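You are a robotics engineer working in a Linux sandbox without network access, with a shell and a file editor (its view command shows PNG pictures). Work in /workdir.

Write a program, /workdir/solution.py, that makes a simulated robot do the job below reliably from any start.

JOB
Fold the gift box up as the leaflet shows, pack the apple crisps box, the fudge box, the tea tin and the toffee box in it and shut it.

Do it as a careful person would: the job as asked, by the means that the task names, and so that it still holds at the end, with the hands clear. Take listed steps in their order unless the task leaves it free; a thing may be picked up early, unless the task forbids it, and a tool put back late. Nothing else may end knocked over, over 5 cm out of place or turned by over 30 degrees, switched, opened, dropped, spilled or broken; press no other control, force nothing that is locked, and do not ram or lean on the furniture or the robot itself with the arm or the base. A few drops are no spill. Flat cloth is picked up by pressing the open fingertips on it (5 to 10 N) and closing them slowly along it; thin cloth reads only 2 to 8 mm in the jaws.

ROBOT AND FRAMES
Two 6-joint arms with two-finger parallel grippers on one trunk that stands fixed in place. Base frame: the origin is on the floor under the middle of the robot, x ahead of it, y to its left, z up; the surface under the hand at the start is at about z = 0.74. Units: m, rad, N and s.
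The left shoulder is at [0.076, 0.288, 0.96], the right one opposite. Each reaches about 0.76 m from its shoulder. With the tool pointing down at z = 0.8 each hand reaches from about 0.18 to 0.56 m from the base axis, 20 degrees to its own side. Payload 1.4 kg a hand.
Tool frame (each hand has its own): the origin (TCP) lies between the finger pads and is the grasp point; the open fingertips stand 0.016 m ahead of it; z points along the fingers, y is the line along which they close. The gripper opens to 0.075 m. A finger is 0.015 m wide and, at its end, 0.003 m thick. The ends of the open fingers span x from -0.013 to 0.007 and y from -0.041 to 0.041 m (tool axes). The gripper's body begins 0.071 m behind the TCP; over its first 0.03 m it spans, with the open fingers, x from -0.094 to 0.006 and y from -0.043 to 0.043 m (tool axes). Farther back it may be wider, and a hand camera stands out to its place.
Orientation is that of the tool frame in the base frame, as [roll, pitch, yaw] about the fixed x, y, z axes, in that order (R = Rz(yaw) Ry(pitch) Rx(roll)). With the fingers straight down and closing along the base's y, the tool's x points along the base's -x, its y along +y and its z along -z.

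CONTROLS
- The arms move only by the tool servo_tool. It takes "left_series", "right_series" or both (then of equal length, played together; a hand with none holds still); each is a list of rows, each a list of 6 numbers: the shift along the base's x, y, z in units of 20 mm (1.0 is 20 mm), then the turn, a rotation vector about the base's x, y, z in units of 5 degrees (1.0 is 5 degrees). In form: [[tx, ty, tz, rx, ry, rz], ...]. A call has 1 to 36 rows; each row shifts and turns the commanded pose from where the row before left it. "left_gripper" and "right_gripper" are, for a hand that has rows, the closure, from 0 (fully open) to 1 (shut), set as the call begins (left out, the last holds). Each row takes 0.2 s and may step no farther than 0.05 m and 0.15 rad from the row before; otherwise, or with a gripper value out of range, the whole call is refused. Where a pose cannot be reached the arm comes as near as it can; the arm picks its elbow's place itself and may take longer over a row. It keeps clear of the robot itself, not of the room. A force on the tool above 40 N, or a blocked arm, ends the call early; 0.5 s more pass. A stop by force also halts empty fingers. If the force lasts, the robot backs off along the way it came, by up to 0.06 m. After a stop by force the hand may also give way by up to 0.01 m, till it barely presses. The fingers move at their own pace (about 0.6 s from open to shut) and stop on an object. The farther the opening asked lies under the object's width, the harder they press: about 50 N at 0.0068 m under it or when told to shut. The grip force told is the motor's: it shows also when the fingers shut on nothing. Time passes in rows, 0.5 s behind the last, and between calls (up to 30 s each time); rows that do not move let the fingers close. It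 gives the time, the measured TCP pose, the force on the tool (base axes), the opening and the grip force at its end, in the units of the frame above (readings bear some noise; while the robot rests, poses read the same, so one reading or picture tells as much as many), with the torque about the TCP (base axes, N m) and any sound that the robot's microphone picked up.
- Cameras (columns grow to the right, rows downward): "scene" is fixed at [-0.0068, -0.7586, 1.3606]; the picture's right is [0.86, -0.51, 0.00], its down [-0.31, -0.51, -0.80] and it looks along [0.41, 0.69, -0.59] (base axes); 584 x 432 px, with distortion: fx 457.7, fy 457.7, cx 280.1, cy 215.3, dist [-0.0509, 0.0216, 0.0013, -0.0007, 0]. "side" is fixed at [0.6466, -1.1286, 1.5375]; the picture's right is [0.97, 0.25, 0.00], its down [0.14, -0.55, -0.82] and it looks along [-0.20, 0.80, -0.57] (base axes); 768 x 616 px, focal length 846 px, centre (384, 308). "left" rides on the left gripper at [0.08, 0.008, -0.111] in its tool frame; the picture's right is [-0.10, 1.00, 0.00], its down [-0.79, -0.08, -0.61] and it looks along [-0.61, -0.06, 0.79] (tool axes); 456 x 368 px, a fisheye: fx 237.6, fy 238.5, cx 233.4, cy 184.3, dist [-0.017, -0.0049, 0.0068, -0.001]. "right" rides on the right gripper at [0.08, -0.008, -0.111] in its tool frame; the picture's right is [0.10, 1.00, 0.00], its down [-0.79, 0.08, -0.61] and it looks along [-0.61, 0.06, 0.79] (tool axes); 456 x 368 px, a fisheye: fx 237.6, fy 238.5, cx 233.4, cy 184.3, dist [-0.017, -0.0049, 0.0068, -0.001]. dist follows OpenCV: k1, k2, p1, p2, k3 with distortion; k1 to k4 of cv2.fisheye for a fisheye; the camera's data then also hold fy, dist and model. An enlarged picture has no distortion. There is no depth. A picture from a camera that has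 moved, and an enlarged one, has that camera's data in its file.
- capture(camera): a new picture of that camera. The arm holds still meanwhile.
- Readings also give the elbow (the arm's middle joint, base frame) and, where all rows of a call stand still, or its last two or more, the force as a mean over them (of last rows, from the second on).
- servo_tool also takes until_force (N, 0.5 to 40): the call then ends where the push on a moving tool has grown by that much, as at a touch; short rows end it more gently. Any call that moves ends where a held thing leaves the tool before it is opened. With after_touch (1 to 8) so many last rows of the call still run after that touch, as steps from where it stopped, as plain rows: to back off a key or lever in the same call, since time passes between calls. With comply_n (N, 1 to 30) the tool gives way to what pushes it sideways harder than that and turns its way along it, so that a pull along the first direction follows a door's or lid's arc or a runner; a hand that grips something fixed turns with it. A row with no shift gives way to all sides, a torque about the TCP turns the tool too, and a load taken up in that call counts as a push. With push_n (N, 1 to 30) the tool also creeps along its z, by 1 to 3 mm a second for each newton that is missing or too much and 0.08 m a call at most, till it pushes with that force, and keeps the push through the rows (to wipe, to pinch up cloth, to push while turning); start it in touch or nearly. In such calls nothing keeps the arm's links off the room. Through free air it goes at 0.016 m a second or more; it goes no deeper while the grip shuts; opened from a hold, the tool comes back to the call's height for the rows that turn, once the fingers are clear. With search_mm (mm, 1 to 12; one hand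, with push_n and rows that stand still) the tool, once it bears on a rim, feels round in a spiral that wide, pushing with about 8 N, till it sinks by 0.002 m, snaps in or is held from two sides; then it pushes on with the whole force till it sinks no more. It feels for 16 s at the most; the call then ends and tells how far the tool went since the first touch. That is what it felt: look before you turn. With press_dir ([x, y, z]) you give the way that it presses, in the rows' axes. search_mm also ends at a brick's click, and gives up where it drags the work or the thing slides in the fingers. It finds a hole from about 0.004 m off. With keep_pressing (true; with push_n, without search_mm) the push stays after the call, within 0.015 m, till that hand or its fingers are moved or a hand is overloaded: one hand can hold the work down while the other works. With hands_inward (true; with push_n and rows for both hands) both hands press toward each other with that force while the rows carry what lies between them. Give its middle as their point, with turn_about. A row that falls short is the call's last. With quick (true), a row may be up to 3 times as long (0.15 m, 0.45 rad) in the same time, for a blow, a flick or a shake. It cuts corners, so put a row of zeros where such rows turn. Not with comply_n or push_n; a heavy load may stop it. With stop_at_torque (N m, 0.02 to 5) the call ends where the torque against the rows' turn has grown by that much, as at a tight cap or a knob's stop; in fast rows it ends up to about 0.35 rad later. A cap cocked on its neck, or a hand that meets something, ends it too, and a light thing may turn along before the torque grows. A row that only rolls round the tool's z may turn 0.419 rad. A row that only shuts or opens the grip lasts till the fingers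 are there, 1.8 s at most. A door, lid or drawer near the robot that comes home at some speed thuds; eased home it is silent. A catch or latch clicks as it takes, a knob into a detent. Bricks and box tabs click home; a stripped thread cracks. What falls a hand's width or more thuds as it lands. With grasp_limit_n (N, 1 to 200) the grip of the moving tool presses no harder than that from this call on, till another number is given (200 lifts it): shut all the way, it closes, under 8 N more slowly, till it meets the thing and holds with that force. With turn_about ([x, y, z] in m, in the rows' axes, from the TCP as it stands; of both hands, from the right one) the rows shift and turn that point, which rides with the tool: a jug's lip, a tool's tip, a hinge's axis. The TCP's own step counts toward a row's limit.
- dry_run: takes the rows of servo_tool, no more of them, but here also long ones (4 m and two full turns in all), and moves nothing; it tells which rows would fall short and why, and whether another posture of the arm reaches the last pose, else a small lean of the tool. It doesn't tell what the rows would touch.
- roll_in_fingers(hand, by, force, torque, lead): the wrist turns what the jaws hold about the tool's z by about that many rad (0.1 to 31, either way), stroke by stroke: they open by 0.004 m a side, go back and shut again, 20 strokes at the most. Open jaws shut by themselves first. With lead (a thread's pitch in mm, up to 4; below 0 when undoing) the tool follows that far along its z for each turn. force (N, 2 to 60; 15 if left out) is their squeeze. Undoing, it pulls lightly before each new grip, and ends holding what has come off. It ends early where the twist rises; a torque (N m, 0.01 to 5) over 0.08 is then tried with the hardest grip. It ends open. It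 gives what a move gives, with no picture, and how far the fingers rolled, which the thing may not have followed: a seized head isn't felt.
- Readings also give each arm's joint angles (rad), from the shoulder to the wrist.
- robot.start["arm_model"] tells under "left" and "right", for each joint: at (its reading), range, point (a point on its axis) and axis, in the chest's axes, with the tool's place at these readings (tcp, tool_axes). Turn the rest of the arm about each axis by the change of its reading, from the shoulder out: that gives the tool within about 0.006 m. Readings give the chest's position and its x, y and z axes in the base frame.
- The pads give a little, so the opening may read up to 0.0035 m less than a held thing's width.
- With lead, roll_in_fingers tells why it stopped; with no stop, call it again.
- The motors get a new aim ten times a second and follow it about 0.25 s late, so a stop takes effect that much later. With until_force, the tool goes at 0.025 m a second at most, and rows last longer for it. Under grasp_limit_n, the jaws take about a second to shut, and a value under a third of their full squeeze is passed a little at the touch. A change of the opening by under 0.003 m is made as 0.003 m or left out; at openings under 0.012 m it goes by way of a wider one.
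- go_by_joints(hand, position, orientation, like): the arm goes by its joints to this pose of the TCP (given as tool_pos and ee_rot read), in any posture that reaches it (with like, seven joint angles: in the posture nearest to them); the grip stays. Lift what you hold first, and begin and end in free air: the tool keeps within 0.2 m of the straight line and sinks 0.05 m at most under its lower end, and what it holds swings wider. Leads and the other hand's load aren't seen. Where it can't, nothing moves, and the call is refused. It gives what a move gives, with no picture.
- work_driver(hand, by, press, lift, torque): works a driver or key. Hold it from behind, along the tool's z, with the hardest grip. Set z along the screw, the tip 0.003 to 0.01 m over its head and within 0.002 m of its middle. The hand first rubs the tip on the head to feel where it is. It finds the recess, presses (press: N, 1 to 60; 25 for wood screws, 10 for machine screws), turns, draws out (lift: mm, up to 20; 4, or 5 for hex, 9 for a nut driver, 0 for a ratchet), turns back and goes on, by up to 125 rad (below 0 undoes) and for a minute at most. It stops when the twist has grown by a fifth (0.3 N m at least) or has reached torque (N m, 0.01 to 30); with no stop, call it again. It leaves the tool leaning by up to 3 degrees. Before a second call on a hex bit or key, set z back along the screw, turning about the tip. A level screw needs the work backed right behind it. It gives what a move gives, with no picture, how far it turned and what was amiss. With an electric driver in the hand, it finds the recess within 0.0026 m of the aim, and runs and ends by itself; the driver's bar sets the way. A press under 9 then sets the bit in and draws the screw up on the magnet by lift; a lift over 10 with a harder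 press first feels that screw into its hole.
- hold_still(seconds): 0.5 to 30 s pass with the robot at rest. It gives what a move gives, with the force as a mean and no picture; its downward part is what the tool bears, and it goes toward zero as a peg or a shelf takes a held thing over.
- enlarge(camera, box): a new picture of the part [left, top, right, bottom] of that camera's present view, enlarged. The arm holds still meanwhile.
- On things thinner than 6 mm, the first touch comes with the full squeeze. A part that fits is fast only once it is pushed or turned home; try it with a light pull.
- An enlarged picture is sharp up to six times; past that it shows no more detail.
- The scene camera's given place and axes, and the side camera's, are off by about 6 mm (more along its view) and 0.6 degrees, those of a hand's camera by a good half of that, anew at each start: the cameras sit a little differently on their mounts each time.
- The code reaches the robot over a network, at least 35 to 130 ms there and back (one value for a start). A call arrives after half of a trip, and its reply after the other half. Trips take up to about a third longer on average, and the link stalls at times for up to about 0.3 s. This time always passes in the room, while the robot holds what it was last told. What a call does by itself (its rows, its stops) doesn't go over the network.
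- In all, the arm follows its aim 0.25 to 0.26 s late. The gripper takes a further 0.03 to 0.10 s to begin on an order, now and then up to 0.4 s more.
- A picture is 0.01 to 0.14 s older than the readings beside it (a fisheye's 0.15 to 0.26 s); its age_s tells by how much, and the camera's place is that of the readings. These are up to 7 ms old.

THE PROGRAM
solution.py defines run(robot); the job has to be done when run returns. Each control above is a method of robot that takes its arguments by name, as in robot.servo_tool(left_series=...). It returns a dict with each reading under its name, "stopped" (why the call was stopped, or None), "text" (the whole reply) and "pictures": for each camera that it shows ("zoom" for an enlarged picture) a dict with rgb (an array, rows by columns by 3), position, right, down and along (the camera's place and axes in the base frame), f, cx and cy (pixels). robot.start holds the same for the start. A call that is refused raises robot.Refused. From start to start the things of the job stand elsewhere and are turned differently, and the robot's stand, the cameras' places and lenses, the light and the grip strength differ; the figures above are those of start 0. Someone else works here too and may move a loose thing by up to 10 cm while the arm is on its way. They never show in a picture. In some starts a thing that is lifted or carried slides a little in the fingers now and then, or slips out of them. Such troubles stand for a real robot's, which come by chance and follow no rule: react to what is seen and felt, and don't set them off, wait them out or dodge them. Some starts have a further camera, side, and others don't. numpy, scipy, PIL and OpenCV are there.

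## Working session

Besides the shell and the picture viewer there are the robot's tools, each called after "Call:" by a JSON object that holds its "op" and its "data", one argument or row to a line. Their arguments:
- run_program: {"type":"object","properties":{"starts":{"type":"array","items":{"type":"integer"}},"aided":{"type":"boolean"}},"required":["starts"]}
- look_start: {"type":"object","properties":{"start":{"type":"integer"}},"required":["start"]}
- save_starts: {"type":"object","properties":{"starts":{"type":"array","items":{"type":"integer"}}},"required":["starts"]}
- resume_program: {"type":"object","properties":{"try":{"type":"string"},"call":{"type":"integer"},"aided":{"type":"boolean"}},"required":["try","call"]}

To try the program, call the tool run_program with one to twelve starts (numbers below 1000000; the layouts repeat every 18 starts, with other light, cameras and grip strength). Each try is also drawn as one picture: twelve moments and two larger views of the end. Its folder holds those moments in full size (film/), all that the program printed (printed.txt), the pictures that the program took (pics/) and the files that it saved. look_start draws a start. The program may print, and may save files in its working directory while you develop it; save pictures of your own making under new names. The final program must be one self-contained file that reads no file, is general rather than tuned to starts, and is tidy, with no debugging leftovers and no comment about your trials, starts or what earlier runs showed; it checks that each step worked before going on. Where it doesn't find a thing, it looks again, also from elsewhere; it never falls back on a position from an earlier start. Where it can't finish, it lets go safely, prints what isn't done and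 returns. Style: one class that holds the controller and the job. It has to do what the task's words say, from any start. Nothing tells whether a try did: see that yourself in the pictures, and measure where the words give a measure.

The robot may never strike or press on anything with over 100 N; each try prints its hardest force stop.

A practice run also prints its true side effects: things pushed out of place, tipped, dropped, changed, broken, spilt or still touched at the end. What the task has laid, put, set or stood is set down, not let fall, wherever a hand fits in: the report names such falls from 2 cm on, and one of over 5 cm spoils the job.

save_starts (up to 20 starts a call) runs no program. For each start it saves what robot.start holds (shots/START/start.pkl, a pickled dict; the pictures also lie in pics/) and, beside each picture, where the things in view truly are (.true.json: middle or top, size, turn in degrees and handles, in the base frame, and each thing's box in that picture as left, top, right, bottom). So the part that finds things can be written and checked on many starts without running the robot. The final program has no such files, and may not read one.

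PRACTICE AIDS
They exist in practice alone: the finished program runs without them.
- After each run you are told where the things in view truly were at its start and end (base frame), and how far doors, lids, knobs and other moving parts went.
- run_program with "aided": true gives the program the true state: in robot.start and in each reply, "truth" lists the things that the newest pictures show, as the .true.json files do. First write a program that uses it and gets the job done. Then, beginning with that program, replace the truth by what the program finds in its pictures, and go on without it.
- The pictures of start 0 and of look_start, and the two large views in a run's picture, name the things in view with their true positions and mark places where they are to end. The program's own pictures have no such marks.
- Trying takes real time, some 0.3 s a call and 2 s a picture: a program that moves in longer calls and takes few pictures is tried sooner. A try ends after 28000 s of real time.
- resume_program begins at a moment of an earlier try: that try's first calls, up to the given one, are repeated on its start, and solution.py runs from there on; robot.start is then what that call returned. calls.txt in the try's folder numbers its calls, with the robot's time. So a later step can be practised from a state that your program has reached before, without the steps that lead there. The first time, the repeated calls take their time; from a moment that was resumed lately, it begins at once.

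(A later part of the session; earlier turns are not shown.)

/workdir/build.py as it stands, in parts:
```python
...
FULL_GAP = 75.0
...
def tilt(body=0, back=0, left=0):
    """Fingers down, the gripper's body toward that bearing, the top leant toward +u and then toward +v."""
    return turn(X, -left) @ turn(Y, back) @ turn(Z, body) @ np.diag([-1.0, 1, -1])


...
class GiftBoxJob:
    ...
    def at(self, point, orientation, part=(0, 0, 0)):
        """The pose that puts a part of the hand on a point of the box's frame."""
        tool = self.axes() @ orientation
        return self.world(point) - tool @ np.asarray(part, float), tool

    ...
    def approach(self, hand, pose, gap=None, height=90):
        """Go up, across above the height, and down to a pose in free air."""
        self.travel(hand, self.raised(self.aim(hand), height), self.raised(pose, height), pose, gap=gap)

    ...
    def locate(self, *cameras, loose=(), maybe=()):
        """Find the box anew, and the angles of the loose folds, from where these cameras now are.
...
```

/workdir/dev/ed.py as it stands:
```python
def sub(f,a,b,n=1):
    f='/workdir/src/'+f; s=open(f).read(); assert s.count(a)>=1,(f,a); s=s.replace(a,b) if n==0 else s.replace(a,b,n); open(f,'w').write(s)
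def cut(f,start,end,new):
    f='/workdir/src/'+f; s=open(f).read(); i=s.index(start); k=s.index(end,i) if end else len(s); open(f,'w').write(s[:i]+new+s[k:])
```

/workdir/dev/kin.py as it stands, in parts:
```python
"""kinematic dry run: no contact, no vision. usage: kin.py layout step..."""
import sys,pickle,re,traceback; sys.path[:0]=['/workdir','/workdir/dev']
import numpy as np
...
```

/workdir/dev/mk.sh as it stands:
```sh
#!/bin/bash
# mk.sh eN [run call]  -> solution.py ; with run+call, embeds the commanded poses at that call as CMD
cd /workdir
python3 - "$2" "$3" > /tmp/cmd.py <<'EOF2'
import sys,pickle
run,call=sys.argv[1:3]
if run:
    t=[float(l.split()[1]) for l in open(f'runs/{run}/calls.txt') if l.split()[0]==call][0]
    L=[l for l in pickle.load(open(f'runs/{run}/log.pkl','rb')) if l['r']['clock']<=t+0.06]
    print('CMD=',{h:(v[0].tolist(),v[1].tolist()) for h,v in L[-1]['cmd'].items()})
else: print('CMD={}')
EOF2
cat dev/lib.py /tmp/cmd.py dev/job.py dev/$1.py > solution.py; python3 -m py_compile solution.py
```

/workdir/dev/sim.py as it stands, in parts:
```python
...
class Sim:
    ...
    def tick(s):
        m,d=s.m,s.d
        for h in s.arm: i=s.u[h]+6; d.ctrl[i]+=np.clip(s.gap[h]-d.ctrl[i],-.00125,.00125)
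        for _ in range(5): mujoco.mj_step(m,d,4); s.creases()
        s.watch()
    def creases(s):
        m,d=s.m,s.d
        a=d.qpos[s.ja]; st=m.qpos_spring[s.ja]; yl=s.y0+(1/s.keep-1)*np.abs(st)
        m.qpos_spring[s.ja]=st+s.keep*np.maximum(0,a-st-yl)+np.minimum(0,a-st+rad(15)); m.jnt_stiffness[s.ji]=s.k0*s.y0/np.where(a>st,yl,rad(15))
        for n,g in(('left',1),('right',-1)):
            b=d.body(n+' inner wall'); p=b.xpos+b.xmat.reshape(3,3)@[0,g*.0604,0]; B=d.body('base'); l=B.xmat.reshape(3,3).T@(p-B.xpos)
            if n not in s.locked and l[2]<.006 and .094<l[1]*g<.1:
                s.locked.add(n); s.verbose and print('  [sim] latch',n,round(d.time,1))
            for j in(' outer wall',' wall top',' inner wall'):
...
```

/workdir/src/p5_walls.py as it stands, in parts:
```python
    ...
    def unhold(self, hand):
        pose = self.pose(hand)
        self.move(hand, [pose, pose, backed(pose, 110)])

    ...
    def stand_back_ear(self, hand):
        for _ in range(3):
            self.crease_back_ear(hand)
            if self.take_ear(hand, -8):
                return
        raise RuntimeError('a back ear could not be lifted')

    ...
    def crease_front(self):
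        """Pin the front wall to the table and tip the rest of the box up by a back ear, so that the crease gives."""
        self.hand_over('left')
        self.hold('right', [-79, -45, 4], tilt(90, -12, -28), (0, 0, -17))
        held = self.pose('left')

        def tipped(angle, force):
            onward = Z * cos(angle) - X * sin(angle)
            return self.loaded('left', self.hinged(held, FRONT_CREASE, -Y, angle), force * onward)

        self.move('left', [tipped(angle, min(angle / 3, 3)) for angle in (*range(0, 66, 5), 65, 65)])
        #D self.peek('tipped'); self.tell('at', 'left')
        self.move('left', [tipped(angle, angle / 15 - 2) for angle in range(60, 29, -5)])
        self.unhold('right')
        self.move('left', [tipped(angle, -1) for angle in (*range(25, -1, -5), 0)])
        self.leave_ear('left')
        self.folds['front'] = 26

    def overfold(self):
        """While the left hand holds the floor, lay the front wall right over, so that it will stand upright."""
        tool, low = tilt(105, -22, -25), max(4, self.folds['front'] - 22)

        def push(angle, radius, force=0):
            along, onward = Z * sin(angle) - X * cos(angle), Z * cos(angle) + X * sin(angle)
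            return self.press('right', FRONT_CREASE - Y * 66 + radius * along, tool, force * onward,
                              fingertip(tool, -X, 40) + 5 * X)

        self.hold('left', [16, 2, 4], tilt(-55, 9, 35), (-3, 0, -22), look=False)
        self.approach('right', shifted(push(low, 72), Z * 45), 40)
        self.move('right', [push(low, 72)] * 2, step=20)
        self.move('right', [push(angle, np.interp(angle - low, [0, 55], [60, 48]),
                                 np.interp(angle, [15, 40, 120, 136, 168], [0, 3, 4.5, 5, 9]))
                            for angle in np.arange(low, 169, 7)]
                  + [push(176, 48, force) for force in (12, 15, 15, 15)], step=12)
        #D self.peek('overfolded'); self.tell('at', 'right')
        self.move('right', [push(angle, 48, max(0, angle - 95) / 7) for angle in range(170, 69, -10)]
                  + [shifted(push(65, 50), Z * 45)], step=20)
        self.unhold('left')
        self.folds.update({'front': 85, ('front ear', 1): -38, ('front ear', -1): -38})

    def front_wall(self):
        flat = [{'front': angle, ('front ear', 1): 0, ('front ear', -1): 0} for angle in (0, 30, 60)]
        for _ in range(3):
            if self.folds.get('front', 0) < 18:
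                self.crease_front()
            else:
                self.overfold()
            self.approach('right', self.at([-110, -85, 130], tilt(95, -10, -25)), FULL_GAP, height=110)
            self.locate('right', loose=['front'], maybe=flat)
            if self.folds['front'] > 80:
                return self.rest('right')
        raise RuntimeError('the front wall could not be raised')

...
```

```bash
cd /workdir; cat > /tmp/e.py <<'E'
import sys; sys.path[:0]=['/workdir/dev']
from ed import *
f='p5_walls.py'
sub(f,"(*range(0, 66, 5), 65, 65)","(*range(0, 61, 5), 60, 60)")
sub(f,"for angle in range(60, 29, -5)])\n        self.unhold('right')","for angle in range(55, 29, -5)])\n        self.unhold('right')")
sub(f,"max(4, self.folds['front'] - 22)","np.clip(self.folds['front'] - 22, 4, 30)")
cut(f,"        for _ in range(3):\n            if self.folds.get('front', 0) < 18:","            if self.folds['front'] > 80:",
"""        for _ in range(5):
            if self.folds.get('front', 0) < 18:
                self.crease_front()
                view = self.at([-110, -85, 130], tilt(95, -10, -25))
            else:
                self.overfold()
                view = self.at([-25, -80, 135], tilt(95, 12, -25))
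            self.approach('right', view, FULL_GAP, height=110)
            self.locate('right', loose=['front'], maybe=flat)
""")
sub(f,"            if self.folds['front'] > 80:\n","            if self.folds['front'] > 76:\n                self.folds['front'] = min(self.folds['front'], 90)\n")
E
python3 /tmp/e.py; sed -n '/def front_wall/,/def tuck_front/p' src/p5_walls.py; cat dev/ed.py; cat src/p6_sides.py src/p7_pack.py
```

```text
    def front_wall(self):
        flat = [{'front': angle, ('front ear', 1): 0, ('front ear', -1): 0} for angle in (0, 30, 60)]
        for _ in range(5):
            if self.folds.get('front', 0) < 18:
                self.crease_front()
                view = self.at([-110, -85, 130], tilt(95, -10, -25))
            else:
                self.overfold()
                view = self.at([-25, -80, 135], tilt(95, 12, -25))
            self.approach('right', view, FULL_GAP, height=110)
            self.locate('right', loose=['front'], maybe=flat)
            if self.folds['front'] > 76:
                self.folds['front'] = min(self.folds['front'], 90)
                return self.rest('right')
        raise RuntimeError('the front wall could not be raised')

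    def tuck_front_ear(self, hand):
def sub(f,a,b,n=1):
    f='/workdir/src/'+f; s=open(f).read(); assert s.count(a)>=1,(f,a); s=s.replace(a,b) if n==0 else s.replace(a,b,n); open(f,'w').write(s)
def cut(f,start,end,new):
    f='/workdir/src/'+f; s=open(f).read(); i=s.index(start); k=s.index(end,i) if end else len(s); open(f,'w').write(s[:i]+new+s[k:])

    # ---------------------------------------------------------------- the side walls

    def abreast(self, hand, point, lean, finger=0, force=(0, 0), moment=0, u=-22, back=-20):
        """A loaded pose at the hand's own side of the box. Point and force are given as (outward, up)."""
        side = SIDE[hand]
        return self.press(hand, [u, point[0] * side, point[1]], tilt(0, back, lean * side),
                          [0, force[0] * side, force[1]], (6, finger * side, 0), X * moment * side)

    def follow(self, holder):
        """Let the box's place go with the hand that holds it."""
        tip = self.pose(holder)[0]
        if self.anchor is not None:
            self.box = self.box + np.r_[(tip - self.anchor)[:2], 0]
        self.anchor = tip

    def lift_side(self, hand):
        """While the other hand tips the box, get a finger under the side panel, lift it and pinch it."""
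        side, holder = SIDE[hand], OTHER[hand]
        held = self.pose(holder)

        def tipped(angle):
            return self.loaded(holder, self.hinged(held, [0, -105 * side, 0], X * side, angle), -Z * 10,
                               X * side * np.interp(angle, [0, 4, 7], [-0.8, 0, 0.14]))

        def under(angle, force):
            point = SIDE_CREASE + 130.5 * arc(angle) + 2 * arc(angle - 90) - 20 * arc(36)
            return self.abreast(hand, point, 54, 28, force * arc(angle + 90))

        self.approach(hand, self.abreast(hand, [215, 130], 20), FULL_GAP, height=110)
        self.locate(hand)
        self.anchor = held[0]
        ready = self.abreast(hand, [258, 12], 54, 28)
        self.travel(hand, shifted(ready, Z * 40), gap=56)
        self.play({holder: [tipped(angle) for angle in (2, 4, 6, 7, 7)], hand: [shifted(ready, Z * 20), ready]})
        self.move(hand, [self.abreast(hand, [217, 12], 54, 28)], step=12)
        #D self.peek('under')
        self.play({holder: [tipped(angle) for angle in range(6, -1, -1)],
                   hand: [under(angle, (angle - 12) / 7) for angle in np.linspace(13, 20, 7)]})
        self.move(hand, [under(angle, 1.4) for angle in (24, 28, 32, 36)])
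        self.follow(holder)
        #D self.peek('side up')
        self.move(hand, [self.at_ridge(hand, 36, 36, out, finger) for out, finger in ((30, 11), (-1, 4), (-1, 0))],
                  20, step=12)
        return 1.3 < self.grip(hand, 0, squeeze=200) < 5

    def at_ridge(self, hand, outer, inner, out, finger=0, force=(0, 0), moment=0):
        """The jaws round the inner wall, their tips near the ridge; both walls' slopes are given."""
        point = SIDE_CREASE + WALL_HEIGHT * arc(outer) + out * arc(inner)
        return self.abreast(hand, point, 90 - inner, finger, force, moment)

    def crease_side(self, hand):
        """Kink a side panel at its ridge and raise its outer wall, so that both will give way there later."""
        for _ in range(3):
            if self.lift_side(hand):
                break
            self.move(hand, [self.at_ridge(hand, 36, 36, 100)], 56, step=20)
        else:
            raise RuntimeError('a side panel could not be lifted')
        kink = ((32, 50, 1), (26, 62, 2), (20, 72, 3), (14, 82, 3), (8, 90, 3), (3, 96, 4), (0, 103, 6),
                (0, 113, 8), (0, 113, 8))
        self.move(hand, [self.at_ridge(hand, outer, inner, 1.5, 0, (0, -force), 0.3) for outer, inner, force in kink],
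                  step=12)
        #D self.peek('kinked')
        self.move(hand, [self.at_ridge(hand, 3, 101, 2, 0, (0, -2))]
                  + [self.at_ridge(hand, outer, 92, 2, 0, 2.5 * min(1, outer / 25) * arc(outer + 90))
                     for outer in (*range(10, 91, 10), 92, 92)])
        #D self.peek('raised')
        self.move(hand, [self.at_ridge(hand, outer, inner, 2) for outer, inner in ((80, 95), (65, 100), (50, 100))])
        self.follow(OTHER[hand])
        self.move(hand, [self.at_ridge(hand, 50, 100, out) for out in (2, 85)], 37, step=20)
        self.folds.update({('outer', SIDE[hand]): 42, ('ridge', SIDE[hand]): 47})
        #D self.peek('side free')

    def prepare_sides(self):
        """With the back wall held upright, each hand in turn creases its side panel."""
        holder = self.raise_wall('left', WORKPLACE, press=10)
        for hand in OTHER[holder], holder:
            if hand == holder:
                self.hand_over(OTHER[hand])
                self.swing(OTHER[hand], 93, press=10)
            self.crease_side(hand)

    def clamp_ears(self, hand):
        """Pinch both ears of one side together, while the other hand brings the two walls upright."""
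        side, helper = SIDE[hand], OTHER[hand]
        tool = tilt(0, -30)
        point = np.array([2, EAR_CREASE * side, 23])
        self.approach(hand, backed(self.at(point, tool), 120), FULL_GAP, height=135)
        self.locate(hand)
        self.move(hand, [backed(self.at(point, tool), 55)] * 2, 26, step=25)
        self.settle(hand, self.at(point, tool))
        self.grip(hand, 0, rows=5, squeeze=14)
        self.move(hand, [self.loaded(hand, self.aim(hand), -Z * 5)] * 2)
        #D self.peek('clamped')
        del self.ears[helper]
        self.move(helper, [self.at(self.tip(helper), tilt(0, -36))] * 2, step=20)
        self.grip(helper, 22, rows=1)
        ear = self.at([-26, -EAR_CREASE * side, 37], tilt(0, -34))
        self.move(helper, [ear] * 2, step=12)
        self.grip(helper, 0, squeeze=200)
        self.move(helper, [self.loaded(helper, self.hinged(ear, FRONT_CREASE, Y, angle), -Z * force, Y * moment)
                           for angle, force, moment in [(4, 5, 0.1), (8, 10, 0.25)] + [(10, 15, 0.4)] * 3])
        self.grip(hand, 0, rows=2, squeeze=200)
        self.move(hand, [self.press(hand, self.tip(hand), tool, -Z * 10, moment=X * side * 0.5)] * 2)
        ear = self.hinged(ear, FRONT_CREASE, Y, 9)
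        self.move(helper, [ear] * 2, step=20)
        self.move(helper, [ear, ear, shifted(ear, Z * 100)], 22, step=25)
        self.folds.update(front=90, back=90)
        #D self.peek('walls upright')

    def view_side(self, hand, **doubts):
        self.approach(hand, self.abreast(hand, [200, 170], 20), FULL_GAP, height=135)
        self.locate(hand, **doubts)
        self.anchor = self.pose(OTHER[hand])[0]

    def roll_side(self, hand):
        """Raise the outer wall with one finger while the other rolls the inner wall down into the box.

        Returns whether the fingers got down on both sides of the wall."""
        def raising(outer, radius, lean, gap, force=0, away=(0, 0)):
            point = SIDE_CREASE + radius * arc(outer) + 2 * arc(outer - 90) + away
            return self.abreast(hand, point, lean, gap / 2, force * arc(outer + 90), u=4, back=-25)

        def rolling(inner, radius, lean, force, u=4, back=-25):
            point = [96.2, 64.8] + radius * arc(90 + inner) + 2.5 * arc(inner)
            gap = (104.5 - point[0]) / cos(lean)
            self.move(hand, [self.abreast(hand, point, lean, -gap / 2, (0, -force), u=u, back=back)] * 2, gap)

        low = np.clip(self.folds['outer', SIDE[hand]] - 3, 15, 35)
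        self.travel(hand, raising(low, 53, 50, 58, 0, (75, 60)), gap=58)
        self.move(hand, [raising(low, 53, 50, 58, 0, (70, 0))] * 2, step=25)
        self.move(hand, [raising(low, 53, 50, 58, 0.5), raising(45, 53, 50, 58, 1)], step=12)
        #D self.peek('funnel')
        for outer, radius, lean, gap in ((60, 52, 42, 50), (75, 51, 35, 45), (90, 48, 32, 42)):
            self.move(hand, [raising(outer, radius, lean, gap, outer / 30)] * 2, gap, step=12)
        self.follow(OTHER[hand])
        #D self.peek('outer up')
        for step in ((110, 28, 30, 4), (130, 35, 22, 3.5), (150, 41, 10, 3)):
            rolling(*step)
        self.follow(OTHER[hand])
        if self.tip(hand)[2] > 48:
            return False
        rolling(152, 43, 3, 0, 22, -47)
        self.follow(OTHER[hand])
        #D self.peek('rolled')
        return True

    def latch_side(self, hand):
        """Squeeze the rolled wall shut and press its ridge down with the palm. Returns whether the tabs clicked."""
        side, clicks = SIDE[hand], self.clicks
        point = np.array([22, 99.7 * side, 26])
        palm = point + tilt(0, -47) @ PALM_EDGE

        def astride(lean=0, inward=0):
            return self.at(point - Y * side * inward, tilt(0, -47, lean * side))

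        def pressing(force):
            return self.press(hand, [*palm[:2], max(67, 70 - force / 4)], tilt(0, -47 - min(force / 5, 3)),
                              [1, 0, -force], PALM_EDGE)

        self.move(hand, [astride(12 - 1.2 * inward, inward) for inward in (10, 8, 6, 4, 2, 0, 0)], 0, squeeze=7)
        for _ in range(3):
            # Leaning outward lifts the inner wall, so that its tabs do not catch on the floor.
            for _ in range(4):
                #D self.peek('squeezed'); self.tell('at', hand); print(self.reply[hand + '_grip_force'])
                self.move(hand, [astride(lean) for lean in (5, 12, 12, 5, 0, 0)], 0, squeeze=25)
                if self.gap(hand) < 10.5:
                    break
            if self.gap(hand) < 6 or self.clicks > clicks:
                break
            self.move(hand, [astride()] * 2, 14)
            self.move(hand, [astride()] * 4, 0, squeeze=9)
            #D self.peek('squeezed'); self.tell('at', hand); print(self.reply[hand + '_grip_force'])
            for force, gap in (6, None), (11, None), (16, None), (16, 13), (21, None), (26, None):
                if self.clicks == clicks:
                    self.move(hand, [pressing(force)] * 3, gap)
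                    #D self.peek('pressed %d' % force); self.tell('at', hand, PALM_EDGE)
            self.move(hand, [astride()] * 3)
            if self.clicks > clicks:
                break
        self.grip(hand, 30, rows=2, squeeze=200)
        #D self.peek('latched %s' % (self.clicks - clicks))
        return self.clicks > clicks

    def close_side(self, hand):
        side = SIDE[hand]
        states = [{('outer', side): outer, ('ridge', side): ridge, ('inner', side): inner}
                  for outer, ridge, inner in ((90, 82, 98), (52, 43, 58), (50, 55, 3))]
        for _ in range(4):
            if self.roll_side(hand) and self.latch_side(hand):
                return self.folds.update(states[0])
            self.move(hand, [shifted(self.aim(hand), [-20, 0, 110])], 44, step=20)
            self.follow(OTHER[hand])
            self.view_side(hand, maybe=states)
        raise RuntimeError('the tabs of a side wall did not click')

    def let_go(self, hand):
        pose = self.at(self.tip(hand), tilt(0, -30))
        self.move(hand, [pose] * 2)
        self.move(hand, [pose, pose, shifted(pose, [-10, 0, 110])], 30, step=25)

    def roll_sides(self):
        """Close one side while the ears of the other are clamped, then hold that wall and close the second."""
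        for _ in range(3):
            first = next(iter(self.ears))
            second = OTHER[first]
            self.clamp_ears(second)
            self.view_side(first, loose=[('outer', SIDE[first])], maybe=[{'back': 44}])
            if self.folds['back'] > 80:
                break
            self.let_go(second)
            self.folds['front'] = 83
            self.raise_wall(first, WORKPLACE, press=10)
        else:
            raise RuntimeError('the front and back walls could not be held upright')
        self.close_side(first)
        tool, point = tilt(0, -30), np.array([-2, 99.7 * SIDE[first], 22])
        self.move(first, [self.at(point + Z * 8, tool)] + [self.at(point, tool)] * 2)
        self.require(6 < self.grip(first, 0, rows=4, squeeze=200) < 13, 'a side wall did not stay rolled')
        self.move(first, [self.press(first, self.tip(first), tool, -Z * 8)] * 2)
        self.let_go(second)
        self.view_side(second, loose=[('outer', SIDE[second])])
        self.close_side(second)
        for hand in second, first:
            self.let_go(hand)
        #D self.peek('tray')

    # ---------------------------------------------------------------- packing

    def over_box(self, hand):
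        """A pose from which the hand's camera looks into the box."""
        return self.at([-35, 60 * SIDE[hand], 135], tilt(-90 * SIDE[hand], -10))

    def beside_box(self, hand):
        return shifted(self.over_box(hand), self.axes() @ Y * 250 * SIDE[hand])

    def share_seen(self, view, name, centre):
        """How much of the picture round a point of the box has an item's colour."""
        points = centre + np.mgrid[-24:25:3, -36:37:3, 0:1].reshape(3, -1).T
        pixels = self.project(view, self.eye(view), points @ self.axes().T + self.world([0, 0, 0]))
        return self.sample(np.float32(self.coloured(view, name)), pixels).mean()

    def stow(self, hand, name, u, v, lean):
        """Take an item and set it down in the box, its length along v. Returns whether it got there."""
        side, (_, width, height) = SIDE[hand], ITEMS[name][0]
        offset, tool = self.pick(hand, name)
        heading = turn(Y, lean) @ turn(Z, -90 * side * np.sign(-tool[0, 0]))

        def pose(lift, ahead=0, across=v):
            base = np.array([u - ahead, across, CARD + width / 2 * abs(sin(lean)) + lift])
            return self.at(base + heading @ offset, heading @ tool)

        self.travel(hand, pose(45, u + 30, 300 * side))
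        if self.holds(hand, name):
            self.travel(hand, pose(75, u + 30, 200 * side), pose(75, max(0, u - 20)))
        if not self.holds(hand, name):
            return False
        self.settle(hand, pose(66, max(0, u - 27)))
        self.move(hand, [pose(35, max(0, u - 32)), pose(10), pose(-1), pose(-1)], step=12)
        #D self.peek('set down'); self.tell('down', hand)
        self.require((self.pose(hand)[0] - pose(0)[0])[2] < 14, 'the %s did not go into the box' % name)
        self.grip(hand, width + 7)
        self.move(hand, [backed(self.aim(hand), 95)], step=20)
        return True

    def pack_items(self):
        """Two rows of two. The row by the lid comes first, with the hand leant away from the lid."""
        taken = []
        for hand in SIDE:
            self.approach(hand, self.beside_box(hand), FULL_GAP, height=100)
        self.travel('left', self.over_box('left'))
        self.locate('left')
        self.travel('left', self.beside_box('left'))
        for index, name in enumerate(ITEMS):
            u, lean = (35, -18) if index < 2 else (-21, -5)
            for _ in range(4):
                hand = self.hand_for(name)
                near = SIDE[hand] if index % 2 == 0 else -np.sign(taken[-1])
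                v = near * (45 if near == SIDE[hand] else 33)
                stowed = self.stow(hand, name, u, v, lean)
                self.travel(hand, self.over_box(hand), gap=FULL_GAP)
                self.locate(hand)
                seen = self.share_seen(self.look(hand), name, np.array([u, v, ITEMS[name][0][2]]))
                #D print('  seen', name, seen); self.peek('packed')
                self.travel(hand, self.beside_box(hand))
                if stowed or seen > 0.1:
                    break
                self.scout(name)
            else:
                raise RuntimeError('the %s could not be packed' % name)
            taken.append(v)

    # ---------------------------------------------------------------- the lid

    def wing_pose(self, hand, wing, lid=0, away=(0, 0, 0)):
        """The jaws round the hand's own wing, with the wing and the lid folded so far."""
        crease = LID_CREASE + Y * 92.5 * SIDE[hand]
        pose = self.at(crease + [-44, 0, 83] + np.multiply(away, [1, SIDE[hand], 1]), tilt(0, -26))
        return self.hinged(self.hinged(pose, crease, Z * SIDE[hand], wing - 90), LID_CREASE, -Y, lid)

    def fold_wings(self):
        """Both hands fold the wings in and bring the lid down by them till they dip into the box."""
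        for hand in SIDE:
            for _ in range(3):
                self.travel(hand, self.beside_box(hand), gap=FULL_GAP)
                self.travel(hand, backed(self.wing_pose(hand, 0), 90))
                self.locate(hand, loose=['lid'])
                pose = self.wing_pose(hand, 0, self.folds['lid'] + self.folds['back'] - 90)
                self.move(hand, [backed(pose, 50)] * 2, 40, step=25)
                self.settle(hand, pose)
                if 1.3 < self.grip(hand, 0, rows=4, squeeze=200) < 5:
                    break
                self.move(hand, [pose, pose, backed(pose, 90)], 40)
            else:
                raise RuntimeError('a wing was missed')
        origin, ways = self.box, {hand: [] for hand in SIDE}
        for share in np.linspace(0, 1, 17):
            self.box = origin + (np.array([435, 0, 0]) - origin) * share
            for hand, way in ways.items():
                way.append(self.wing_pose(hand, 94 * share))
        for hand, way in ways.items():
            way += way[-1:] + [self.loaded(hand, self.wing_pose(hand, 94, lid), -Z * 2, -Y * 0.15)
                               for lid in (*range(4, 51, 4), 51, 51)]
        self.require(self.play(ways) and min(map(self.gap, SIDE)) > 1.3, 'the wings could not be folded')
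        self.folds.update({'lid': 50, ('wing', 1): 90, ('wing', -1): 90})
        #D self.peek('wings')

    def leave_wing(self, hand):
        self.move(hand, [self.wing_pose(hand, 92, 51)] * 3, 10)
        self.move(hand, [self.wing_pose(hand, 92, 51, away) for away in
                         ((0, 0, 14), (-2, 0, 27), (-2, 0, 27), (-2, 30, 28), (0, 70, 28))])

    def on_lid(self, lid, flap):
        """Two points of the box's frame at one distance from the flap's crease: on the flap and on the lid."""
        def along(angle):
            return Z * cos(angle) - X * sin(angle)

        crease = LID_CREASE + [0, -55, 2.5] + LID_LENGTH * along(lid)
        return (crease + 36 * along(lid + flap) + 1.5 * along(lid + flap - 90),
                crease - 36 * along(lid) + 1.5 * along(lid - 90))

    def tuck_flap(self):
        """The right hand folds the flap between its fingertips, while the left keeps the lid from sinking."""
        def tool(lean):
            return turn(Y, -lean) @ tilt(90, 0, -22)

        def one(lid, flap, force):
            return self.press('right', self.on_lid(lid, flap)[0], tool(2), -Z * force, fingertip(tool(2), -X, 64))

        def both(lid, flap, force):
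            return self.press('right', sum(self.on_lid(lid, flap)) / 2, tool(lid + flap / 2 - 90), -Z * force)

        def rear(lid, lean, gap, force):
            return self.press('right', self.on_lid(lid, 0)[1], tool(lean), -Z * force, fingertip(tool(lean), X, gap))

        def prop(out, force=0):
            return self.abreast('left', [86, 63] + out * arc(36), 54, 0, (0, -force), u=-49, back=-18)

        self.leave_wing('right')
        self.move('right', [shifted(self.aim('right'), [0, -20, 60])], step=30)
        self.travel('right', shifted(one(54, 0, 0), Z * 40 - Y * 125), gap=FULL_GAP)
        self.locate('right', loose=['lid'])
        self.travel('right', shifted(one(36, 0, 0), Z * 15 - Y * 60), shifted(one(36, 0, 0), Z * 15), gap=64)
        self.move('right', [one(lid, 0, 0) for lid in (38, 42, 46)] + [one(49, 0, 1.5)] * 2, step=12)
        #D self.peek('lid held')
        self.leave_wing('left')
        self.move('left', [prop(70)] * 2, 0, step=25)
        self.move('left', [prop(20), prop(0), prop(0), prop(0, 10), prop(0, 10)], step=12)
        #D self.peek('propped')
        self.move('right', [one(54, flap, 5) for flap in (0, 15, 30, 45, 60, 60)], step=12)
        for flap in (72, 86, 100, 112, 121):
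            self.move('right', [both(54, flap, 7)] * 3, np.linalg.norm(np.subtract(*self.on_lid(54, flap))), step=12)
        #D self.peek('flap')
        self.move('right', [both(54, flap, 3)] * 2)
        self.move('left', [prop(0), prop(70)], step=20)
        self.move('right', [both(lid, flap, 4) for lid in (60, 60, 66, 66, 72, 72)], step=8)
        #D self.peek('carried')
        self.move('right', [rear(73, 25, 40, 4)])
        self.move('right', [rear(75, 10, 60, 4)] * 2, 60)
        self.move('right', [rear(lid, 10, 60, 4) for lid in (80, 85, 90)] + [rear(90, 10, 60, 10)] * 3)
        self.move('right', [rear(90, 10, 60, 0), shifted(rear(90, 10, 60, 0), Z * 80)], step=20)
        self.folds.update(lid=88, flap=88)
        #D self.peek('shut')

    def shut_lid(self):
        self.fold_wings()
        self.tuck_flap()
        self.rest('left', height=110)
        for _ in range(3):
            self.approach('right', self.at([0, -190, 110], tilt(90, -5, -25)), FULL_GAP, height=110)
            self.locate('right', loose=['lid'])
            if self.folds['lid'] > 85:
                return self.rest('right', height=110)
            self.hold('right', [-35, -10, LID_CREASE[2] + 1.5], tilt(0, -15), (0, 0, -14), look=False)
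            self.unhold('right')
        raise RuntimeError('the lid did not stay shut')
```

```bash
cd /workdir; cat src/p3_survey.py src/dev_base.py; cat src/mk.sh
```

```text
    # ---------------------------------------------------------------- getting about and looking round

    @staticmethod
    def raised(pose, height):
        """The pose, lifted till all of the hand is above that height."""
        return shifted(pose, Z * max(0, height - (pose[0] + HULL @ pose[1].T)[:, 2].min()))

    def approach(self, hand, pose, gap=None, height=90):
        """Go up, across above the height, and down to a pose in free air."""
        self.travel(hand, self.raised(self.aim(hand), height), self.raised(pose, height), pose, gap=gap)

    def rest(self, hand, height=90):
        self.approach(hand, (np.array([310, 370 * SIDE[hand], 190.0]), tilt()), height=height)

    def survey(self):
        """Find the blank, calibrate both arms and the cameras against it, and find the items."""
        views = [self.view(*shot) for shot in self.robot.start['pictures'].items()]
        self.box = self.search(views, np.arange(-48, 49, 3))
        for hand in SIDE:
            self.rest(hand)
        for _ in range(3):
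            views = []
            for hand, side in SIDE.items():
                for body, back, left, height, u in CALIBRATION_POSES:
                    tool = tilt(body * side, back, left * side)
                    target = np.clip(self.world([u, 0, 0]), [0, -80, 0], [440, 80, 0])
                    tip = np.maximum(target + tool[:, 2] * height / tool[2, 2], [270, -np.inf, 0])
                    self.travel(hand, (tip, tool), gap=FULL_GAP)
                    views.append(self.look(hand))
                self.rest(hand)
            views = [view for view in views + [self.look('scene')] if self.resect(view)]
            if len(views) > 18 and np.percentile(self.adjust(views), 85) < 4.5:
                break
            self.box = self.search([self.look(camera) for camera in ('scene', *SIDE)], np.arange(-60, 61, 3))
        else:
            raise RuntimeError('the blank was not found')
        self.first_place = self.box.copy()
        for name in ITEMS:
            if self.sight(name, views) > 0.1:
                self.scout(name)

    def locate(self, *cameras, loose=(), maybe=()):
        """Find the box anew, and the angles of the loose folds, from where these cameras now are.

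        Other states that the folds may be in are tried as well."""
        def best(boxes):
            starts = [{**self.folds, **{key: self.folds.get(key, 0) + more for key in loose}}
                      for more in ((0, -14, 14, -28) if loose else (0,))] + [{**self.folds, **state} for state in maybe]
            return max((self.align(views, box, start, [10, 10, 4], [1, 0.003], loose)
                        for box in boxes for start in starts), key=lambda trial: trial[3])

        views = [self.look(camera) for camera in cameras]
        fit = best([self.box])
        if fit[3] < 85:
            views += [self.look(camera) for camera in ('scene', *SIDE) if camera not in cameras]
            fit = best([self.box, self.search(views, self.box[2] + np.arange(-30, 31, 3))])
            self.require(fit[3] > 70, 'the box was lost from view')
        #D self.report(views, fit, loose)
        self.box, self.folds = fit[:2]

    def sight(self, name, views):
        """Note where an item shows best in these pictures. Returns the misfit."""
        place, misfit = min((self.spot(view, name) for view in views), key=lambda found: found[1])
        if misfit < 0.14:
            self.items[name] = place
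        return misfit

    def scout(self, name):
        """Look for an item all over the table, from one place after another."""
        views = [self.look('scene')]
        for hand, side in SIDE.items():
            for x, y, body, back, left in ((330, 380, 0, 0, 0), (450, 380, 0, -30, 0), (360, 280, -75, -10, 25)):
                if self.sight(name, views) > 0.08:
                    pose = np.array([x, y * side, 230.0]), tilt(body * side, back, left * side)
                    self.approach(hand, pose, FULL_GAP)
                    views.append(self.look(hand))
            self.rest(hand)
        self.require(self.sight(name, views) < 0.14, 'the %s was not found' % name)


# ======================================================================== DEV ONLY
import pickle, base64, traceback
STATE = None  # STATE_HERE


class Counter:
    def __init__(s, robot, n=0):
        s._r, s.n, s.start, s.Refused, s.log = robot, n, robot.start, robot.Refused, []

    truth = []

    def __getattr__(s, name):
        def call(**k):
            s.n += 1
            try:
                r = getattr(s._r, name)(**k)
            except s.Refused as e:
                print('  !! refused', s.n, name, str(e)[:200])
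                raise
            if r.get('stopped') or 'out of reach' in r['text']:
                print('  !! call', s.n, name, r.get('stopped'), [l[:260] for l in r['text'].split('\n') if 'out of reach' in l][:1])
            if 'truth' in r: s.truth = r['truth'] or s.truth
            s.log.append((s.n, name, {a: b for a, b in r.items() if a != 'pictures'}))
            return r
        return call


KEEP = 'errors scene_error command adrift box first_place folds items ears gauge cams anchor'.split()


class Dev(GiftBoxJob):
    verbose = True

    def __init__(s, robot):
        st = pickle.loads(base64.b64decode(STATE[min(STATE, key=lambda c: abs(c - robot.start['clock']))])) if STATE else {}
        super().__init__(Counter(robot, st.pop('n', 0)))
        s.gauge = None
        s.cams = {c: {k: (v.shape if k == 'rgb' else v) for k, v in p.items()} for c, p in robot.start['pictures'].items()}
        s.__dict__.update(st)
        if st: pickle.dump(dict(st, n=s.robot.n), open('state_%d.pkl' % s.robot.n, 'wb'))

    def mark(s, tag):
        print('== %s  call %d  t=%.0f' % (tag, s.robot.n, s.reply['clock']))
        pickle.dump(dict({k: getattr(s, k) for k in KEEP}, n=s.robot.n), open('state_%d.pkl' % s.robot.n, 'wb'))
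        pickle.dump(s.robot.log, open('log.pkl', 'wb'))

    def truth(s, r=None):
        return {t['name'].replace('gift box ', ''): t for t in s.robot.truth}

    def true_box(s, T):
        b = T['gift box']
        p = np.array([b['centre'][0] * 1000, b['centre'][1] * 1000, (b['yaw'] + 270) % 360 - 180])
        if s.gauge is None:
            s.gauge = p.copy(), s.box.copy()
        a, e = s.gauge
        return np.r_[e[:2] + turn(Z, e[2] - a[2])[:2, :2] @ (p - a)[:2], p[2] + e[2] - a[2]]

    def angles(s, T):
        ab = lambda n: ''.join(w[0] for w in n.split()) if n != 'lid' else n
        return ' '.join(sorted('%s=%.0f' % (ab(k), t['now']) for k, t in T.items() if 'now' in t and abs(t['now']) > 1.5))

    def peek(s, tag='', at=(0, 0, 30), size=400):
        cam = 'side' if 'side' in s.cams else 'scene'
        c = s.cams[cam]
        d = (s.world(at) + TABLE) / 1000 - c['position']
        z = d @ c['along']
        H, W = c['rgb'][:2]
        x, y, w = c['cx'] + c['f'] * (d @ c['right']) / z, c['cy'] + c['f'] * (d @ c['down']) / z, c['f'] * size / 2000 / z
        r = s.robot.enlarge(camera=cam, box=[int(max(0, x - w)), int(max(0, y - w * H / W)), int(min(W, x + w)), int(min(H, y + w * H / W))])
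        T = s.truth(r)
        print('  [%d] %s: %s' % (s.robot.n, tag, s.angles(T)), *(['| err %.0f %.0f %.1f' % tuple(s.true_box(T) - s.box), 'tilt', T['gift box']['tilt']] if 'gift box' in T else []),
              'gaps %.1f %.1f' % (s.gap('left'), s.gap('right')))
        cv2.imwrite('peek_%03d.jpg' % s.robot.n, list(r['pictures'].values())[0]['rgb'][..., ::-1])

    def tell(s, tag, hand, part=(0, 0, 0)):
        print('    %s %s tip' % (tag, hand[0]), np.round(s.tip(hand, part), 1), 'F', np.round(s.axes().T @ s.reply[hand + '_wrist_force'], 1), 'gap %.1f' % s.gap(hand))

    def survey(s):
        super().survey()
        s.gauge = None
        s.peek('surveyed')

    def adjust(s, views):
        m = super().adjust(views)
        print('  adjust', len(views), np.round(s.box, 1), np.round(m, 1))
        return m

    def report(s, views, f, loose):
        sd = np.sqrt(np.diag(f[4]))
        T = s.truth()
        print('  [%d] fit' % s.robot.n, ''.join(v['camera'][0] for v in views), 'n', f[3], '%.0f %.0f %.1f' % tuple(f[0]), 'moved %.0f %.0f %.1f' % tuple(f[0] - s.box),
              ' '.join('%s=%.0f(%.0f)' % (k if type(k) is str else k[0] + '%+d' % k[1], f[1][k], e) for k, e in zip(loose, sd[3:])),
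              *(['| err %.1f %.1f %.1f' % tuple(s.true_box(T) - f[0]), s.angles(T)] if 'gift box' in T else []))
        for v, e in zip(views, f[2]):
            im = np.ascontiguousarray(v['rgb'].copy())
            fr = s.frames(f[0], f[1])
            for pts, col in ((s.project(v, e, s.placed(fr, RIM_HALF, RIM))[::2], (255, 0, 255)), (s.edges(v, e, fr, 3)[3], (0, 255, 0))):
                for q in pts:
                    if abs(q).max() < 2000:
                        cv2.circle(im, (int(q[0] + .5), int(q[1] + .5)), 0, col, -1)
            cv2.imwrite('fit_%03d_%s.png' % (s.robot.n, v['camera']), im[..., ::-1])
        pickle.dump(([{k: x for k, x in v.items() if k not in ('colour', 'light', 'tint')} for v in views], s.box, s.folds, loose), open('views_%03d.pkl' % s.robot.n, 'wb'))

    def sight(s, name, views):
        m = super().sight(name, views)
        T = s.truth().get(name)
        print('  [%d] sight %s misfit %.3f' % (s.robot.n, name, m), np.round(s.items.get(name, 0)), *(['true', T['centre'], T['yaw'], T['tilt']] if T else []), 'gaps %.1f %.1f' % (s.gap('left'), s.gap('right')))
        return m

    def go(s, *steps):
        try:
            for step in steps:
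                name, *args = (step,) if type(step) is str else step
                getattr(s, name)(*args)
                s.mark(step)
        except Exception:
            print(traceback.format_exc()[-500:])
            pickle.dump(s.robot.log, open('log.pkl', 'wb'))
            s.peek('failed')

#!/bin/bash
# usage: mk.sh                     -> final solution.py
#        mk.sh "steps" [run call]  -> dev solution.py running these steps (python tuple text), optionally from a saved state
cd /workdir
cat src/p[0-9]*_*.py > build.py
python3 - "$@" <<'PY'
import sys,base64,ast,re
s=open('build.py').read(); a=sys.argv[1:]
if a:
    d=open('src/dev_base.py').read()
    if len(a)>1:
        import pickle
        S={[r['clock'] for n,_,r in pickle.load(open(f'runs/{run}/log.pkl','rb')) if n<=int(c) and 'clock' in r][-1]:base64.b64encode(open(f'runs/{run}/state_{c}.pkl','rb').read()) for run,c in zip(a[1::2],a[2::2])}
        d=d.replace('STATE = None','STATE = %r'%S)
    s=re.sub(r'^(\s*)#D ',r'\1',s,flags=re.M)
    s+=d+open('src/dev_more.py').read()+'\n\ndef run(robot):\n    Dev(robot).go(%s)\n'%a[0]
else: s=re.sub(r'^\s*#D .*\n','',s,flags=re.M)
ast.parse(s); open('solution.py','w').write(s)
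PY
python3 -m pyflakes build.py 2>/dev/null
```

```bash
cd /workdir; bash src/mk.sh; timeout 500 python3 dev/kin.py 16,10 back_ears,back_wall,front_wall 2>&1 | tail -20; bash src/mk.sh "$(cat ALL)"
```

```text
#### start 16 [248.  49.  21.]
  leant 18 left back_ears:969 stand_back_ear:957 crease_back_ear:873 hold:860
== back_ears 86 t=189 [233.   0.   0.]
== back_wall 106 t=231 [408. -10. -10.]
  leant 9 left front_wall:1061 crease_front:1019 hand_over:979 take_ear:917 approach:649
  leant 12 left front_wall:1061 crease_front:1032 leave_ear:953
  arms (35, 'palm', 'fwide', 25) front_wall:1064 overfold:1047
  arms (36, 'palm', 'fwide', 0) front_wall:1064 overfold:1052
== front_wall 129 t=295 [408. -10. -10.]
#### start 10 [ 450. -113.    1.]
  leant 7 left back_ears:969 stand_back_ear:957 crease_back_ear:892
  leant 8 left back_ears:969 stand_back_ear:957 crease_back_ear:894
== back_ears 93 t=233 [435.   0.   0.]
== back_wall 121 t=283 [424. -10. -10.]
  leant 8 left front_wall:1061 crease_front:1032 leave_ear:953
  arms (35, 'palm', 'fwide', 25) front_wall:1064 overfold:1047
  arms (36, 'palm', 'fwide', 0) front_wall:1064 overfold:1052
== front_wall 144 t=348 [424. -10. -10.]
```

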